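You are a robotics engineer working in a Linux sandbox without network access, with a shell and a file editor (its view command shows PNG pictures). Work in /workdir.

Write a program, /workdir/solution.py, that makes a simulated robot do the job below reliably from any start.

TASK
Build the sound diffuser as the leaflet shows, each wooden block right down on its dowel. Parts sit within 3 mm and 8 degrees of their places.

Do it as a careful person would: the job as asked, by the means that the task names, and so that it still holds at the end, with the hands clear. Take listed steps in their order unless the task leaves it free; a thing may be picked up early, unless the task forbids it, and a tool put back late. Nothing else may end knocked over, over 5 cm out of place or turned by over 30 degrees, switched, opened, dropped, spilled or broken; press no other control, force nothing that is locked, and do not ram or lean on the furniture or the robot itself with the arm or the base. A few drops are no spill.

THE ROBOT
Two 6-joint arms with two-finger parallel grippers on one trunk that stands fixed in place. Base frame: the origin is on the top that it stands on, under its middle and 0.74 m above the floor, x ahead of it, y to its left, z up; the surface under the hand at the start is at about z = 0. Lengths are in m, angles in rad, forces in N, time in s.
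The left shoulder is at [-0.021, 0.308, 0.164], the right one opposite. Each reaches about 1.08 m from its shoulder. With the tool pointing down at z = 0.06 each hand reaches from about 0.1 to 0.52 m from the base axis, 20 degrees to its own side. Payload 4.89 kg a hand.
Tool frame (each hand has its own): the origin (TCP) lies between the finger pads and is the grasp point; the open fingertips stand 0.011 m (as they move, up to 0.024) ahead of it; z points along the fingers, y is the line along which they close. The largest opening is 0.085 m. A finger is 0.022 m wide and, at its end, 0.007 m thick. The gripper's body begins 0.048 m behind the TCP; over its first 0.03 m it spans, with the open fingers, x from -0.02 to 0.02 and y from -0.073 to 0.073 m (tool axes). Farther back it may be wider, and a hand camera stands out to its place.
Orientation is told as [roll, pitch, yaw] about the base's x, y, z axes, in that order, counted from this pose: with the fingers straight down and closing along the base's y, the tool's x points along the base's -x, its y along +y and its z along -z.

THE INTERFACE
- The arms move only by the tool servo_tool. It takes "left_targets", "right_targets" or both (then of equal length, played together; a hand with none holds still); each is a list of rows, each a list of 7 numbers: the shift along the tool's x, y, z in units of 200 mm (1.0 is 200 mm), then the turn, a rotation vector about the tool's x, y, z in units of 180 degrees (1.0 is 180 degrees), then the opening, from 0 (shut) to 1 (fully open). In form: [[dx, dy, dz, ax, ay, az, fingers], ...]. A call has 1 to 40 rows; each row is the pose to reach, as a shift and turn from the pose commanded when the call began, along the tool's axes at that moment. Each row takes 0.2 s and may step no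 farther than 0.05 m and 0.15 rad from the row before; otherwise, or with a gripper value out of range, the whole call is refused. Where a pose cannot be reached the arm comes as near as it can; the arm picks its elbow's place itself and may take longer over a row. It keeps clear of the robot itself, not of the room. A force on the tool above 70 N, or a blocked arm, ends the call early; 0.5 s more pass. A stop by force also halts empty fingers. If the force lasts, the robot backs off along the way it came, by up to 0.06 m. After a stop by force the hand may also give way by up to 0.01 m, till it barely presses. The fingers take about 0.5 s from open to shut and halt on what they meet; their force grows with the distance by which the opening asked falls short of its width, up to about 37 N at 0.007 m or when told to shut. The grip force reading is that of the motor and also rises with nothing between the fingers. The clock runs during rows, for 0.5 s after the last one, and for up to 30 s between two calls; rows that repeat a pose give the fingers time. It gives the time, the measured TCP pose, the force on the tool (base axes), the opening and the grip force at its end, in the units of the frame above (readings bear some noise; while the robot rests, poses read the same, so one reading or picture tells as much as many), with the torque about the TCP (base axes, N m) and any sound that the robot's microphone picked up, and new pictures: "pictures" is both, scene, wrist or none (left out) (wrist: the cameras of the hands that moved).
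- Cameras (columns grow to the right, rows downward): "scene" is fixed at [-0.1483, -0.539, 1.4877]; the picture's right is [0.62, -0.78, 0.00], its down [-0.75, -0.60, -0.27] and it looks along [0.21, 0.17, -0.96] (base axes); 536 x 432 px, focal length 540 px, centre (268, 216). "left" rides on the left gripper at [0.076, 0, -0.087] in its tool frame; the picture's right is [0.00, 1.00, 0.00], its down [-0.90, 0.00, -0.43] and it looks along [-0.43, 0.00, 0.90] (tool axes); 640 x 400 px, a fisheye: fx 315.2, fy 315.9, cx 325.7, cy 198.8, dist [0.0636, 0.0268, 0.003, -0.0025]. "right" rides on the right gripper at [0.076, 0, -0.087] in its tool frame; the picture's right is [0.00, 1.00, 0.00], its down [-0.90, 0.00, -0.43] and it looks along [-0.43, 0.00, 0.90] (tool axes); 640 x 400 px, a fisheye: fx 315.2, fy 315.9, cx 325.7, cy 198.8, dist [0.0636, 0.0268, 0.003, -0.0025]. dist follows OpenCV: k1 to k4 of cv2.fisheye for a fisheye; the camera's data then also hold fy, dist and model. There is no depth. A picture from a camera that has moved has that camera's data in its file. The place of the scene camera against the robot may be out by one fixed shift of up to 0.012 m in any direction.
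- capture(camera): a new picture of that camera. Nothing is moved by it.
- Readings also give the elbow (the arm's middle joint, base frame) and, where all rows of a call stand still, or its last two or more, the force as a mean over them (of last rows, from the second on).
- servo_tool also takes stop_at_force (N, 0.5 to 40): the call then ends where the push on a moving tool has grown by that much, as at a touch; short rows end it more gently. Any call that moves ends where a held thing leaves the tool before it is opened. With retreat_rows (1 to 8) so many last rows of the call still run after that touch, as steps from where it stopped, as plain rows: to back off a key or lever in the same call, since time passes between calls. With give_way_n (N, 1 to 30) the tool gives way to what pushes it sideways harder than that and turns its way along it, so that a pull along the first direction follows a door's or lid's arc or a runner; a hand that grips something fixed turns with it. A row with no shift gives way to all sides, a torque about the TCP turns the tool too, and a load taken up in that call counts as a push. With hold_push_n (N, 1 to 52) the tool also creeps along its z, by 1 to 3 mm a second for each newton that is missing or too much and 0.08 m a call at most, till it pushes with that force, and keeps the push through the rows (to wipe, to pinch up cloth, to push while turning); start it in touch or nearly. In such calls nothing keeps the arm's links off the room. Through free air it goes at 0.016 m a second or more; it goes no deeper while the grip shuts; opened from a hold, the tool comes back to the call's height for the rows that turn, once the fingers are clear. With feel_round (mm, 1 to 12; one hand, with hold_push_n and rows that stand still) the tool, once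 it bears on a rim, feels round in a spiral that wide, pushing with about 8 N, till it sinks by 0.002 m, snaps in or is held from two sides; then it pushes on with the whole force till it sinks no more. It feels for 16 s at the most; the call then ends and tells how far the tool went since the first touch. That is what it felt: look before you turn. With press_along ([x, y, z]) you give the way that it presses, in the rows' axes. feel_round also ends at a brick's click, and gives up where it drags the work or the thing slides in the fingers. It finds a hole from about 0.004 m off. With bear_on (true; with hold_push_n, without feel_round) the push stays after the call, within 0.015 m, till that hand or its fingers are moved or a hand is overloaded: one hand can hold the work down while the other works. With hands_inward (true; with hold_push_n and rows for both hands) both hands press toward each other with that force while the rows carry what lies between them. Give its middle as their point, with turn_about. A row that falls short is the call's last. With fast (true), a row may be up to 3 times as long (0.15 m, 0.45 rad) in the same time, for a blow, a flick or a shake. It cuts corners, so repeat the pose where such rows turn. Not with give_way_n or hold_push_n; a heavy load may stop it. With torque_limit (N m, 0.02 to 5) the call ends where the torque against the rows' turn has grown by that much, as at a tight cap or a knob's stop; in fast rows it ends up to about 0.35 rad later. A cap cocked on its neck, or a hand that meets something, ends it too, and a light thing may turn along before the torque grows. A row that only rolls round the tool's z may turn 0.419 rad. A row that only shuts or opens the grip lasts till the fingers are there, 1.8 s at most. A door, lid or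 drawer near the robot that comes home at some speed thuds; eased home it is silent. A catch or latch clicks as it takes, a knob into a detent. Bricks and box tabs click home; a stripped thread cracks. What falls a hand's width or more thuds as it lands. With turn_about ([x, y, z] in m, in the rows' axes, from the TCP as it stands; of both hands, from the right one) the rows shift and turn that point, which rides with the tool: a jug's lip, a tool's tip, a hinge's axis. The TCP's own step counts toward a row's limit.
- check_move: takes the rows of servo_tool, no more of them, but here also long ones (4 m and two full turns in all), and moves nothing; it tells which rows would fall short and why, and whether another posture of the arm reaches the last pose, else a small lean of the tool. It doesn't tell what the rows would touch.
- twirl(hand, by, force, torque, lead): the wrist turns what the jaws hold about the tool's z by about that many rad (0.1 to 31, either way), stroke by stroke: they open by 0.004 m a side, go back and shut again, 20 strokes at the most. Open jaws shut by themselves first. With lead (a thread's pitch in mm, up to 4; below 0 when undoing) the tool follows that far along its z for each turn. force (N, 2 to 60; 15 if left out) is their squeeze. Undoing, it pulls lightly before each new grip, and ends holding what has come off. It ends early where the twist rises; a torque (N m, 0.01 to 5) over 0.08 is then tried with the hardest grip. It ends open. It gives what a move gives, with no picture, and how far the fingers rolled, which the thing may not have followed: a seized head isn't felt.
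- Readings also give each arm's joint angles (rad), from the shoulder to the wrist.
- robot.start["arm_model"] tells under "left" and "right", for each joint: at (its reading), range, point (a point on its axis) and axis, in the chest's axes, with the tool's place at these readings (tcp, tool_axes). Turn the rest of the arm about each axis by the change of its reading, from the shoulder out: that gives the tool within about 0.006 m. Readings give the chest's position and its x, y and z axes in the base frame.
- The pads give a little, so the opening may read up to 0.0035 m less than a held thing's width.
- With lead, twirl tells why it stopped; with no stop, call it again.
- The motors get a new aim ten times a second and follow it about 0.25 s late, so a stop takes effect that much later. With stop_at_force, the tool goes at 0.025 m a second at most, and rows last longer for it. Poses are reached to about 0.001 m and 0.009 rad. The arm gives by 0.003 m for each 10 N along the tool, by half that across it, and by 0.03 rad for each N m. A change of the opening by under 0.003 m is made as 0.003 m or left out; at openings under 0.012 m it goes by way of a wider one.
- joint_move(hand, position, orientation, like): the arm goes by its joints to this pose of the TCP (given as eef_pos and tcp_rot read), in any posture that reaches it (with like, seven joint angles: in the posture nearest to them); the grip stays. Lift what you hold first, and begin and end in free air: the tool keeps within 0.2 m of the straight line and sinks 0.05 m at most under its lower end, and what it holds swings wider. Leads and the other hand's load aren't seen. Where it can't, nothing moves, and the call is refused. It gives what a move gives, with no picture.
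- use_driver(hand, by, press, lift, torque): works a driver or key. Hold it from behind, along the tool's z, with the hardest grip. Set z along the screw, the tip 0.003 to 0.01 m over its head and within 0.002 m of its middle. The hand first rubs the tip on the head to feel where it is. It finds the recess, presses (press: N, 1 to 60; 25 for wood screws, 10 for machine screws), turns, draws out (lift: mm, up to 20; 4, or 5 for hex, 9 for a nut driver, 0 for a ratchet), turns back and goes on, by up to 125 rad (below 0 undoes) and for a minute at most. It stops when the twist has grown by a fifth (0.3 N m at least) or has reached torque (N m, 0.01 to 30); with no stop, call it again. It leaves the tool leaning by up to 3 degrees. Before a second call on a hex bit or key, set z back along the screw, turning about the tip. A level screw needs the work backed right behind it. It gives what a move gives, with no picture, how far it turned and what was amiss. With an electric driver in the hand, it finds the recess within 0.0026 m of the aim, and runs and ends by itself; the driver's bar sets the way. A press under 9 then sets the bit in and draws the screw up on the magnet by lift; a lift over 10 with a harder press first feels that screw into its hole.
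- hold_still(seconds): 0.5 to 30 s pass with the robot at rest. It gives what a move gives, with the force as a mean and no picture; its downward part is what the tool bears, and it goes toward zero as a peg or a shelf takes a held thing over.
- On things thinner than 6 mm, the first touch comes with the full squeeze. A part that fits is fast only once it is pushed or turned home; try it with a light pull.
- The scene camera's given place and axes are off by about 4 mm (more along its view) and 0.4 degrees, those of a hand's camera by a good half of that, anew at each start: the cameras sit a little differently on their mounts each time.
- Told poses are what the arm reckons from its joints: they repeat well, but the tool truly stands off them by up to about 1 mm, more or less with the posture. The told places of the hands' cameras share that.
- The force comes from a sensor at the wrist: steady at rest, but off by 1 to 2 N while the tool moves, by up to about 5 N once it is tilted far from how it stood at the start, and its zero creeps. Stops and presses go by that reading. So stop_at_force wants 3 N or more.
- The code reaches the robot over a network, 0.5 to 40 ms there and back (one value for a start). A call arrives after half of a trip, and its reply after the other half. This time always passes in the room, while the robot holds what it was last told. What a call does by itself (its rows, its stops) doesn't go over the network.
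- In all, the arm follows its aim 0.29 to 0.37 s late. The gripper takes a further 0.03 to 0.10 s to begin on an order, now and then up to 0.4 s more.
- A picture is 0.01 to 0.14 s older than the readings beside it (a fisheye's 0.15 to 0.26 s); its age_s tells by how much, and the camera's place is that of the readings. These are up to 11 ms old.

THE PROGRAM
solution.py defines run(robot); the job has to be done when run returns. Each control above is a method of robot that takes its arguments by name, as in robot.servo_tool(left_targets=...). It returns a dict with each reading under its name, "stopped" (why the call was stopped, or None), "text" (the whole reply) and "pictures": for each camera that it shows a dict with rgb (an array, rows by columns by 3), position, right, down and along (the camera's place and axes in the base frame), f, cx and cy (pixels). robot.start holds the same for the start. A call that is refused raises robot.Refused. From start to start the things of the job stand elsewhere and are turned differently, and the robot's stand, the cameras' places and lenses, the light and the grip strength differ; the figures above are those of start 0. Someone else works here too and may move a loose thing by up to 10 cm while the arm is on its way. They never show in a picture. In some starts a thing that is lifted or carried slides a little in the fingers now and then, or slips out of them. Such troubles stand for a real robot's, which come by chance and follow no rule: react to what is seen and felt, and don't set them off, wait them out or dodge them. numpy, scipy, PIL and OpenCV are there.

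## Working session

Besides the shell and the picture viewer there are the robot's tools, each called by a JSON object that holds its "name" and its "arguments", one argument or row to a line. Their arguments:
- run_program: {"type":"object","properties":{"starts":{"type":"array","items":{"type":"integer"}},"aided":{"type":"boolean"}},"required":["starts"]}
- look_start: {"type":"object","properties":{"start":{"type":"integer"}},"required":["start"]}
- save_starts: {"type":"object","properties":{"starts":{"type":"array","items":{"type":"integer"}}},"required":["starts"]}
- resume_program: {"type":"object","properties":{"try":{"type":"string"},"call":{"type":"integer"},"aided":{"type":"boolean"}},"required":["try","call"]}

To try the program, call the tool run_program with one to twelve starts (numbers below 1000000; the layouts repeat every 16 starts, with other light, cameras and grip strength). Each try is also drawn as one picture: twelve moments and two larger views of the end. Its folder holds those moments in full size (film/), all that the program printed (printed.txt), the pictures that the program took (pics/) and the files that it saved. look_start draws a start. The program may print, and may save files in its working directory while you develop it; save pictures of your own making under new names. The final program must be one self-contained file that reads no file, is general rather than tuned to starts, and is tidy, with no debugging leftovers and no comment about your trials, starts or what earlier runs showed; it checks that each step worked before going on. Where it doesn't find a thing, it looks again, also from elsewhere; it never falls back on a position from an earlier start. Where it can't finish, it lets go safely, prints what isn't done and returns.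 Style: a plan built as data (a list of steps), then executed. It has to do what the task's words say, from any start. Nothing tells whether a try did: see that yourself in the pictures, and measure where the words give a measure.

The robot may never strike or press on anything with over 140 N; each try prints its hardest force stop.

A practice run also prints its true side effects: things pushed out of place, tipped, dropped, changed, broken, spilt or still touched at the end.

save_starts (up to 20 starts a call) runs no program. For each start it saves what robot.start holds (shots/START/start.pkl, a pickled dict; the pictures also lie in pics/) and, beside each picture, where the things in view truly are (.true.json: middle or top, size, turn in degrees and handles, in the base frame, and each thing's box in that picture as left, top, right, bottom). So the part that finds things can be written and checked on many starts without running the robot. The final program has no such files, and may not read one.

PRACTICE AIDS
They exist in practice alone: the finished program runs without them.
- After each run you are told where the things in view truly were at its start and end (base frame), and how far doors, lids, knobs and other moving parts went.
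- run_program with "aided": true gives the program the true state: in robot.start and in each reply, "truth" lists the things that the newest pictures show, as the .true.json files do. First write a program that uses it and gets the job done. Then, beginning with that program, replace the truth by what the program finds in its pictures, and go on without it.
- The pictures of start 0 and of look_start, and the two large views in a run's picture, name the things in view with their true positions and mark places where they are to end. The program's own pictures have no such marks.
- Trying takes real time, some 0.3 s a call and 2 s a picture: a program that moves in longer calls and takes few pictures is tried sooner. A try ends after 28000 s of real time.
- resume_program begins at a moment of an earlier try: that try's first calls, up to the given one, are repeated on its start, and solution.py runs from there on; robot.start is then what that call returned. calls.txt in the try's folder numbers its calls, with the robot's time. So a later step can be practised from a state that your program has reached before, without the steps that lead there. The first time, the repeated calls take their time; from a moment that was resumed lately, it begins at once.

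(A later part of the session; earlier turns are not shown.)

```bash
cd /workdir; cat build.sh; wc -l solution.py src/*.py
```

```text
#!/bin/bash
cd /workdir; cat src/[0-9]*.py "$@" > solution.py; python3 -c "compile(open('solution.py').read(),'s','exec')"
  1975 solution.py
   183 src/10_geo.py
   218 src/20_arm.py
   173 src/30_see.py
   118 src/35_board.py
   144 src/38_blocks.py
   116 src/39_fallen.py
   539 src/40_plan.py
   484 src/50_job.py
    62 src/arm0.py
    67 src/dbg.py
    28 src/drops.py
    30 src/e1.py
    44 src/e2.py
    54 src/e3.py
    28 src/e4.py
    20 src/e5.py
    29 src/e6.py
    35 src/e7.py
    19 src/e8.py
    11 src/e9.py
  4377 total
```

```bash
cd /workdir; sed -n 1,520p solution.py
```

```text
"""Build the sound diffuser: twenty wooden blocks, each on its dowel, as the leaflet shows.

The hands' cameras find the board, read the leaflet's view from above and find the blocks.
The plan is a list of steps, wood by wood in the leaflet's order; each step is seen to have
worked before the next begins. Poses are 4 x 4 matrices in the base frame.
"""
from collections import namedtuple
from dataclasses import dataclass
from itertools import product

import cv2
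import numpy as np
from scipy import ndimage
from scipy.optimize import least_squares
from scipy.spatial.transform import Rotation

# ------------------------------------------------------------------ the kit

SIDE = 0.040
EASING = 0.0013  # the radius of a block's edges
HEIGHT = {"maple": 0.030, "cherry": 0.055, "padauk": 0.080, "walnut": 0.105}  # in the leaflet's order

# The board's frame: under the middle of the dowels, with the tab toward -y.
PITCH = 0.042
CELLS = list(product(range(5), range(4)))  # (column, row); row 0 lies at the tab
FLOOR = 0.018
DOWEL_TOP = 0.032
CHAMFER = (0.0014, 0.0017)  # wide, high
DOWEL_RADIUS = 0.005
RIM = np.array([0.1135, 0.0925, 0.025])  # half length, half width, top
TAB = np.array([0.08, 0.1085, 0.02])  # half length, outer edge, top

# The leaflet's frame: on the bench under its view from above, x to the reader's right.
PAGE = ((-0.337, 0.0, -0.004), (0.084, 0.30, 0.0))
STAND = ((-0.262, 0.0, -0.15), (0.009, 0.30, 0.0))  # behind the page
PAGE_LEAN = 0.525
PRINT_HEIGHT = 0.072  # of the printed board's middle, along the page
PRINT_SCALE = 0.514


class Trouble(Exception):
    """Something did not go as planned."""


def first(things):
    """The first of these that is something, or None."""
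    return next(filter(None, things), None)


# ------------------------------------------------------------------ geometry

UP = np.array([0.0, 0.0, 1.0])
CORNERS = np.array([[1, 1, 1], [-1, 1, 1], [-1, -1, 1], [1, -1, 1]])
FINGERS_DOWN = np.diag([-1.0, 1.0, -1.0, 1.0])
Box = namedtuple("Box", "pose half")


def pose(shift=(0, 0, 0), turn=(0, 0, 0)):
    result = np.eye(4)
    result[:3, :3] = Rotation.from_rotvec(turn).as_matrix()
    result[:3, 3] = shift
    return result


def on_table(x, y, yaw, z=0.0):
    return pose((x, y, z), (0, 0, yaw))


def raised(frame, by):
    return pose((0, 0, by)) @ frame


def tool_pose(position, yaw, tilt=0.0):
    """Fingers down, then leant by tilt toward the camera's side."""
    return pose(position, (0, 0, yaw)) @ FINGERS_DOWN @ pose(turn=(0, tilt, 0))


def into(frame, points):
    """Points of the base frame, in that frame."""
    return (points - frame[:3, 3]) @ frame[:3, :3]


def out_of(frame, points):
    """Points of that frame, in the base frame."""
    return points @ frame[:3, :3].T + frame[:3, 3]


def difference(start, end):
    """The shift and the turn from one pose to another, in the first one's axes."""
    step = np.linalg.inv(start) @ end
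    return step[:3, 3], Rotation.from_matrix(step[:3, :3]).as_rotvec()


def yaw_of(frame):
    return np.arctan2(frame[1, 0], frame[0, 0])


def length(vectors):
    return np.linalg.norm(vectors, axis=-1)


def unit(vectors):
    return vectors / np.maximum(length(vectors), 1e-9)[..., None]


def apart(a, b):
    """The level distance between two poses."""
    return length(a[:2, 3] - b[:2, 3])


def box(frame, low, high):
    low, high = np.array(low), np.array(high)
    return Box(frame @ pose((low + high) / 2), abs(high - low) / 2)


def rod_box(start, end, radius):
    """The box round a rod with rounded ends."""
    along = unit(end - start)
    across = unit(np.cross(along, np.eye(3)[np.argmin(abs(along))]))
    frame = pose((start + end) / 2)
    frame[:3, :3] = np.column_stack([across, np.cross(along, across), along])
    return Box(frame, np.array([0, 0, length(end - start) / 2]) + 0.9 * radius)


def moved(frame, boxes):
    return [Box(frame @ b.pose, b.half) for b in boxes]


def grown(boxes, by):
    return [Box(b.pose, b.half + by) for b in boxes]


def stacked(boxes):
    return np.array([b.pose for b in boxes]).reshape(-1, 4, 4), np.array([b.half for b in boxes]).reshape(-1, 3)


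def box_gaps(poses, halves, others):
    """The gap (up to 0.05 m) from each box to the nearest of the others, by separating axes."""
    gaps = np.full(len(poses), 0.05)
    other_poses, other_halves = stacked(others)
    near = point_gaps(poses[:, :3, 3], others) < length(halves)[:, None] + 0.05
    i, j = np.nonzero(near)
    a, b = poses[i, :3, :3].transpose(0, 2, 1), other_poses[j, :3, :3].transpose(0, 2, 1)
    axes = np.concatenate([a, b, unit(np.cross(a[:, :, None], b[:, None]).reshape(-1, 9, 3))], axis=1)
    span = abs(np.einsum("nak,nk->na", axes, poses[i, :3, 3] - other_poses[j, :3, 3]))
    for sides, half in ((a, halves[i]), (b, other_halves[j])):
        span -= np.einsum("nas,ns->na", abs(axes @ sides.transpose(0, 2, 1)), half)
    np.minimum.at(gaps, i, np.where(length(axes) > 0.5, span, -1).max(axis=1))
    return gaps


def point_gaps(points, boxes):
    """The distance from each point to each box."""
    poses, halves = stacked(boxes)
    local = (points - poses[:, None, :3, 3]) @ poses[:, :3, :3]
    return length(np.maximum(abs(local) - halves[:, None], 0)).T


def rod_gaps(points, rods):
    """The distance from each point to the nearest rod, given as (start, end, radius)."""
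    gaps = []
    for start, end, radius in rods:
        axis, offset = (end - start)[..., None, :], points - start[..., None, :]
        along = np.clip((offset * axis).sum(-1) / (axis * axis).sum(-1), 0, 1)
        gaps.append(length(offset - along[..., None] * axis) - radius)
    return np.min(gaps, axis=0)


def ray_depths(eye, rays, boxes):
    """How many times each ray fits between the eye and the first box that it meets."""
    poses, halves = stacked(boxes)
    start = (eye - poses[:, None, :3, 3]) @ poses[:, :3, :3]
    way = rays.reshape(-1, 3) @ poses[:, :3, :3] + 1e-12
    a, b = (-halves[:, None] - start) / way, (halves[:, None] - start) / way
    enter, leave = np.minimum(a, b).max(-1), np.maximum(a, b).min(-1)
    return np.where((enter < leave) & (enter > 0), enter, np.inf).min(0, initial=np.inf).reshape(rays.shape[:-1])


def hidden(eye, points, boxes):
    """Tell for each point whether a box stands between it and the eye."""
    return ray_depths(eye, points - eye, boxes) < 1


# ------------------------------------------------------------------ the arms

UPPER_ARM, FOREARM, ARM_OFFSET, WRIST, HAND = 0.425, 0.392, 0.134, 0.100, 0.242
FULL_OPENING = 0.085
SHORT = "out of reach"  # the robot's words for a move that falls short
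TRUNK = [(np.array([0.0, 0, 0.11]), np.array([-0.17, 0, 0.8]), 0.04),
         (np.array([-0.07, 0, 0.11]), np.array([0.06, 0, 0.11]), 0.03),
         (np.array([0.0, 0, 0.0]), np.array([0.0, 0, 0.06]), 0.05)]
HAND_RODS = [((0, -0.045, -0.043), (0, 0.045, -0.043), 0.02), ((0.03, 0, -0.1), (0.075, 0, -0.09), 0.022),
             ((0, -0.033, -0.02), (0, -0.033, 0.018), 0.021), ((0, 0.033, -0.02), (0, 0.033, 0.018), 0.021)]
LINKS = 7  # so many of an arm's rods come before those of its hand


def fingertip(opening):
    """How far ahead of the TCP the fingertips stand; they swing forward as they close."""
    return np.sqrt(0.0575 ** 2 - (opening / 2 - 0.0057) ** 2) - 0.033


def hand_boxes(opening):
    """The gripper and its camera, in the tool's frame."""
    tool, inner, tip = np.eye(4), opening / 2, fingertip(opening)
    boxes = [box(tool, (-0.04, -0.04, -0.14), (0.04, 0.04, -0.06)),
             box(tool, (0.04, -0.022, -0.125), (0.103, 0.022, -0.078)),
             box(tool, (-0.065, -0.02, -0.13), (-0.04, 0.02, -0.08))]
    for s in (-1, 1):
        boxes += [box(tool, (-0.011, s * inner, tip - 0.038), (0.011, s * (inner + 0.01), tip)),
                  box(tool, (-0.014, s * inner, tip - 0.04), (0.014, s * (inner + 0.018), tip - 0.024)),
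                  box(tool, (-0.02, s * (inner - 0.004), tip - 0.062), (0.02, s * (inner + 0.031), tip - 0.04)),
                  box(tool, (-0.02, 0, -0.1), (0.02, s * 0.071, -0.048))]
    return boxes


def tool_gaps(tcps, carried, obstacles):
    """For each tool pose, the gap between the boxes that ride on the tool and the obstacles."""
    poses, halves = stacked(carried)
    gaps = box_gaps((tcps[:, None] @ poses).reshape(-1, 4, 4), np.tile(halves, (len(tcps), 1)), obstacles)
    return gaps.reshape(len(tcps), len(carried)).min(-1)


class Arm:
    """One arm: its kinematics, its latest readings and the pose that it was last told to take.

    Joint angles are the six that move. The left arm is the mirror image of the right one.
    """

    def __init__(self, robot, side):
        self.robot, self.side = robot, side
        model = robot.start["arm_model"][side]
        self.base = np.add(model["point"][0], robot.start["chest position"])
        self.ranges = np.delete(model["range"], 2, axis=0)
        self.mirror = np.array([1.0, -1.0 if side == "left" else 1.0, 1.0])
        self.mount = np.eye(4)  # the camera's true pose against the told one
        self.calibrated = self.resting = False
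        self.load = None  # the block in the fingers, posed in the tool's frame
        self.perch = None  # while the hand is down among the kit: the pose above to go back to
        self.note(robot.start)
        self.aim, self.opening = self.tcp, FULL_OPENING

    def note(self, reply):
        self.reply = reply
        turn = Rotation.from_euler("xyz", reply[self.side + "_tcp_rot"]).as_rotvec()
        self.tcp = pose(reply[self.side + "_eef_pos"], turn) @ FINGERS_DOWN
        self.angles = np.delete(reply[self.side + "_joint angles"], 2)
        self.width = reply[self.side + "_grip_width"]

    @property
    def holding(self):
        return abs(self.width - SIDE) < 0.004

    def miss(self, tcp):
        return length(self.tcp[:3, 3] - tcp[:3, 3])

    def boxes(self):
        """All that rides on the tool, in its frame."""
        return hand_boxes(SIDE) + [self.load.solid] if self.load else hand_boxes(self.opening)

    # kinematics, for many poses at once

    def joints_for(self, tcps):
        """The joint angles for each tool pose; not a number where there are none."""
        tcps = np.asarray(tcps)
        x, z = tcps[..., :3, 0] * self.mirror, tcps[..., :3, 2] * self.mirror
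        wrist = (tcps[..., :3, 3] - self.base) * self.mirror - HAND * z
        with np.errstate(invalid="ignore"):
            pan = np.arctan2(wrist[..., 1], wrist[..., 0]) - np.arcsin(ARM_OFFSET / length(wrist[..., :2]))
            ahead = np.stack([np.cos(pan), np.sin(pan), 0 * pan], axis=-1)
            aside = np.cross(UP, ahead)
            link = unit(np.cross(z, aside))
            r, h = ((wrist - WRIST * link) * ahead).sum(-1), (wrist - WRIST * link)[..., 2]
            elbow = np.arccos((r * r + h * h - UPPER_ARM ** 2 - FOREARM ** 2) / (2 * UPPER_ARM * FOREARM))
            lift = np.arctan2(r, h) - np.arctan2(FOREARM * np.sin(elbow), UPPER_ARM + FOREARM * np.cos(elbow))
            bend = lift + elbow - np.arctan2(-link[..., 2], (link * ahead).sum(-1))
            roll = np.arctan2((x * np.cross(link, z)).sum(-1), -(x * link).sum(-1))
            return np.stack([pan, lift, elbow, bend, np.arccos((z * aside).sum(-1)), roll], axis=-1)

    def posture(self, joints):
        """The tool poses, and the links and the hand as rods from the base out, at these joint angles."""
        pan, lift, elbow, bend, swivel, roll = np.moveaxis(joints, -1, 0)[..., None]
        ahead = np.concatenate([np.cos(pan), np.sin(pan), 0 * pan], axis=-1)
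        aside = np.cross(UP, ahead)
        link = np.cos(lift + elbow - bend) * ahead - np.sin(lift + elbow - bend) * UP
        z = np.cross(aside, link) * np.sin(swivel) + aside * np.cos(swivel)
        x = np.cross(link, z) * np.sin(roll) - link * np.cos(roll)
        knee = UPPER_ARM * (np.cos(lift) * UP + np.sin(lift) * ahead)
        cuff = knee + FOREARM * (np.cos(lift + elbow) * UP + np.sin(lift + elbow) * ahead)
        wrist = cuff + ARM_OFFSET * aside + WRIST * link
        rods = [(0 * aside - 0.16 * UP, 0 * aside - 0.01 * UP, 0.075),
                (0.04 * aside, 0.145 * aside, 0.058),
                (0.14 * aside - 0.06 * knee, 0.14 * aside + knee, 0.062),
                (knee + 0.027 * aside, knee + 0.147 * aside, 0.055),
                (knee + 0.007 * aside, cuff + 0.007 * aside, 0.038),
                (cuff - 0.013 * aside, cuff + 0.127 * aside, 0.04),
                (wrist - 0.11 * link, wrist + 0.01 * link, 0.04),
                (wrist - 0.02 * z, wrist + 0.15 * z, 0.04)]
        x, z = x * self.mirror, z * self.mirror
        tcps = np.zeros(joints.shape[:-1] + (4, 4))
        tcps[..., :3, :] = np.stack([x, np.cross(z, x), z, wrist * self.mirror + self.base + HAND * z], axis=-1)
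        tcps[..., 3, 3] = 1
        return tcps, [(a * self.mirror + self.base, b * self.mirror + self.base, r) for a, b, r in rods] \
            + [((tcps @ (*a, 1))[..., :3], (tcps @ (*b, 1))[..., :3], r) for a, b, r in HAND_RODS]

    def joints(self):
        """The joint angles at the commanded pose, with whole turns as the arm reads them."""
        joints = self.joints_for(self.aim)
        if np.isnan(joints).any():
            return self.angles
        return joints + 2 * np.pi * np.round((self.angles - joints) / (2 * np.pi))

    def links(self):
        return self.posture(self.joints())[1]

    def body_gaps(self, joints, other_links):
        """For each posture, the room left before the arm meets the robot or a joint's end."""
        rods = self.posture(joints)[1]
        gaps = [np.minimum(joints - self.ranges[:, 0], self.ranges[:, 1] - joints).min(-1) - 0.05,
                joints[:, 2] - 0.3,
                length(rods[LINKS][0][:, :2] - self.base[:2]) - ARM_OFFSET - 0.02]
        for index, (start, end, radius) in enumerate(rods[2:]):
            points = np.linspace(start, end, 9, axis=1)
            gaps.append(rod_gaps(points, TRUNK).min(-1) - radius)
            gaps.append(rod_gaps(points, other_links).min(-1) - radius - 0.05)
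            if index >= 3:
                gaps.append(rod_gaps(points, rods[:3]).min(-1) - radius - (0.035 if index < 5 else 0.011))
        return np.nan_to_num(np.min(gaps, axis=0), nan=-1.0)

    def link_gaps(self, joints, obstacles):
        """For each posture, the gap between the links and the obstacles."""
        gaps = np.full(len(joints), 0.05)
        for start, end, radius in self.posture(joints)[1][1:LINKS + 1]:
            points = np.linspace(start, end, 7, axis=1).reshape(-1, 3)
            gaps = np.minimum(gaps, point_gaps(points, obstacles).min(-1, initial=1).reshape(-1, 7).min(-1) - radius)
        return gaps

    # motion

    def rows(self, tcps, opening):
        steps = [difference(self.aim, tcp) for tcp in tcps]
        return [[*(shift / 0.2), *(turn / np.pi), opening / FULL_OPENING] for shift, turn in steps]

    def reaches(self, tcp):
        """Ask the robot whether the tool can take this pose."""
        reply = self.robot.check_move(**{self.side + "_targets": self.rows([tcp], self.opening)})
        return "no clear posture" not in reply["text"]

    def follow(self, tcps, opening=None, **options):
        """Go through the poses, one a row. Return why the robot stopped early, if it did."""
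        self.opening = self.opening if opening is None else opening
        while tcps:
            rows, count = self.rows(tcps[:40], self.opening), 40
            count = next((n for n, row in enumerate(rows) if length(row[3:6]) > 0.8), count)
            path, tcps = [self.aim] + tcps[:count], tcps[count:]
            try:
                self.note(self.robot.servo_tool(**{self.side + "_targets": rows[:count]}, **options))
            except self.robot.Refused as refusal:
                raise Trouble(f"the {self.side} arm refused a move: {refusal}") from None
            if self.reply["stopped"]:
                way = [between for a, b in zip(path, path[1:]) for between in straight(a, b, 0.0003, 0.003)]
                self.aim = min(way, key=lambda tcp: length(np.concatenate(difference(tcp, self.tcp)) * [5, 5, 5, 1, 1, 1]))
                return self.reply["stopped"]
            if self.miss(path[-1]) > (0.003 if SHORT in self.reply["text"] else 0.015):
                self.aim = self.tcp
                return SHORT
            self.aim = path[-1]
        return None

    def feel_round(self):
        """Press downward and feel round in a small spiral, till the load sinks."""
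        self.follow([self.aim] * 2, hold_push_n=10, feel_round=2.5, press_along=(-self.aim[2, :3]).tolist())
        self.aim, self.perch = self.tcp, raised(self.tcp, self.perch[2, 3] - self.tcp[2, 3])

    def grip(self, opening):
        self.follow([self.aim], opening)

    def picture(self):
        """Let the arm come to rest, take a picture, and learn from the readings where the tool really is."""
        self.follow([self.aim] * 2, pictures="wrist")
        shift, turn = difference(self.aim, self.tcp)
        self.aim = self.aim @ pose(shift, turn if length(turn) > 0.02 else turn / 4)
        return self.reply["pictures"][self.side]


def straight(start, end, step=0.04, turn_step=0.13):
    shift, turn = difference(start, end)
    count = int(max(length(shift) / step, length(turn) / turn_step)) + 1
    return [start @ pose(shift * k / count, turn * k / count) for k in range(1, count + 1)]


def swing(arm, start, end):
    """The postures, one a row, of an eased straight move of the joints."""
    def eased(count):
        t = np.linspace(0, 1, count + 1)
        return start + (end - start) * (t - 0.5 * np.sin(2 * np.pi * t) / (2 * np.pi))[:, None]

    tcps = arm.posture(eased(40))[0]
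    turns = Rotation.from_matrix(tcps[:-1, :3, :3].transpose(0, 2, 1) @ tcps[1:, :3, :3]).magnitude()
    return eased(int(40 * max(length(np.diff(tcps[:, :3, 3], axis=0)).max() / 0.047, turns.max() / 0.142)) + 1)[1:]


# ------------------------------------------------------------------ pictures

BENCH_MIDDLE = 0.27  # ahead of the robot
HUE_WEIGHTS = np.array([[1 / 3, 1, 0], [1 / 3, -1, 1], [1 / 3, 0, -1]], np.float32)
Fit = namedtuple("Fit", "pose support missed points pixels normals")


class View:
    """A picture from a hand's fisheye camera, with the boxes of the robot that block its sight."""

    def __init__(self, picture, mount, blinds, things):
        axes = np.column_stack([picture["right"], picture["down"], picture["along"]])
        self.told = pose(picture["position"], Rotation.from_matrix(axes).as_rotvec())
        self.pose = self.told @ mount
        self.focal = np.array([picture["f"], picture["fy"]])
        self.centre = np.array([picture["cx"], picture["cy"]])
        self.lens = np.append(picture["dist"][::-1], 1)
        self.rgb = np.asarray(picture["rgb"], np.float32)
        self.blinds = blinds
        bench = level_grid((BENCH_MIDDLE, self.eye[1]), 0.4, 0.0, 0.015)[:, 13:-13].reshape(-1, 3)
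        shown = self.sees(bench, things)
        self.bench = np.median(tint(self.colours(bench[shown] if shown.any() else bench)), axis=0)

    @property
    def eye(self):
        return self.pose[:3, 3]

    def project(self, points):
        local = into(self.pose, points)
        angle = np.arctan2(length(local[..., :2]), local[..., 2])
        return unit(local[..., :2]) * (angle * np.polyval(self.lens, angle ** 2))[..., None] * self.focal + self.centre

    def rays(self, pixels):
        plane = (pixels - self.centre) / self.focal
        angle = length(plane)
        for _ in range(10):
            angle = length(plane) / np.polyval(self.lens, angle ** 2)
        return np.append(unit(plane) * np.sin(angle)[..., None], np.cos(angle)[..., None], axis=-1) @ self.pose[:3, :3].T

    def on_level(self, pixels, z):
        """Where the rays through these pixels meet a level plane."""
        rays = self.rays(pixels)
        return self.eye + rays * (z - self.eye[2]) / np.minimum(rays[..., 2:], -0.05)

    def frames(self, points):
        pixels = self.project(points)
        ahead = into(self.pose, points)[..., 2] > 0
        return ahead & ((pixels > 3) & (pixels < np.array(self.rgb.shape[1::-1]) - 4)).all(-1)

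    def sees(self, points, boxes=()):
        return self.frames(points) & ~hidden(self.eye, points, [*self.blinds, *boxes])

    def sample(self, pixels):
        grid = pixels.reshape(len(pixels), -1, 2).astype(np.float32)
        colours = cv2.remap(self.rgb, grid, None, cv2.INTER_LINEAR, borderMode=cv2.BORDER_REPLICATE)
        return colours.reshape(pixels.shape[:-1] + (3,))

    def colours(self, points):
        return self.sample(self.project(points))

    def tints(self, points):
        """Tints against the bench's, which takes out the light and the camera's cast."""
        return tint(self.colours(points)) - self.bench


def level_grid(centre, radius, z, step):
    axis = np.arange(-radius, radius, step)
    return np.stack(np.broadcast_arrays(centre[0] + axis, centre[1] + axis[:, None], z), axis=-1)


def tint(colours):
    """Red against green, green against blue, and brightness, as logarithms."""
    red, green, blue = np.moveaxis(np.log(colours + 4), -1, 0)
    return np.stack([red - green, green - blue, np.log(colours.mean(-1) + 4)], axis=-1)


def contrast(a, b):
    """How unlike two colours are, for their brightness; a change of hue counts more than one of shade."""
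    return length((a - b) @ HUE_WEIGHTS) / ((a + b).mean(-1) / 2 + 25)


def colour_slopes(colours):
    """The contrast across each pixel, to the right and downward."""
    return [cv2.Sobel(colours @ HUE_WEIGHTS, -1, *way, scale=0.25) / (colours.mean(-1, keepdims=True) + 25)
            for way in ((1, 0), (0, 1))]


def edge_pieces(start, end, piece=0.012):
    """A straight edge, short of its corners, as pieces of five points each."""
    size = length(end - start)
    count = max(int(round((size - 0.005) / piece)), 1)
    margin = 0.0025 / size
    return (start + (end - start) * np.linspace(margin, 1 - margin, 5 * count)[:, None]).reshape(count, 5, 3)


def ring_pieces(corners, piece):
    return np.concatenate([edge_pieces(a, b, piece) for a, b in zip(corners, np.roll(corners, 1, axis=0))])


def block_outline(solid, eye, piece=0.012):
    """The silhouette of a block and the edges of its upper face, as the eye sees them; the edges are eased."""
    sights = unit(into(solid.pose, eye) - np.concatenate([np.diag(solid.half), -np.diag(solid.half)]))
    facing = {(axis, sign): sign * sights[axis + 3 * (sign < 0), axis] for axis in range(3) for sign in (1, -1)}
    edges = []
    for axis, one, other in product(range(3), (1, -1), (1, -1)):
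        faces = ((axis + 1) % 3, one), ((axis + 2) % 3, other)
        shown = [facing[face] > 0.13 for face in faces]
        if shown[0] != shown[1] or all(shown) and any(sign * solid.pose[2, a] > 0.7 for a, sign in faces):
            bulge = unit(np.ones(2) if all(shown) else abs(np.array([facing[face] for face in faces[::-1]])))
            half = solid.half - EASING * np.roll([0, *(1 - bulge)], axis)
            edges.extend(edge_pieces(*[np.roll([end, one, other], axis) * half for end in (-1, 1)], piece))
    return out_of(solid.pose, np.reshape(edges, (-1, 5, 3)))


def fit_outline(view, frame, edges, solids, others, reach, play=0.0):
    """Move a thing's pose till its edges lie on edges of the picture.

    The edges and the thing's own solids are given in its frame. The reach tells how far to search,
    in shifts and turns along its own axes; the play adds a little freedom for the fine steps.
```

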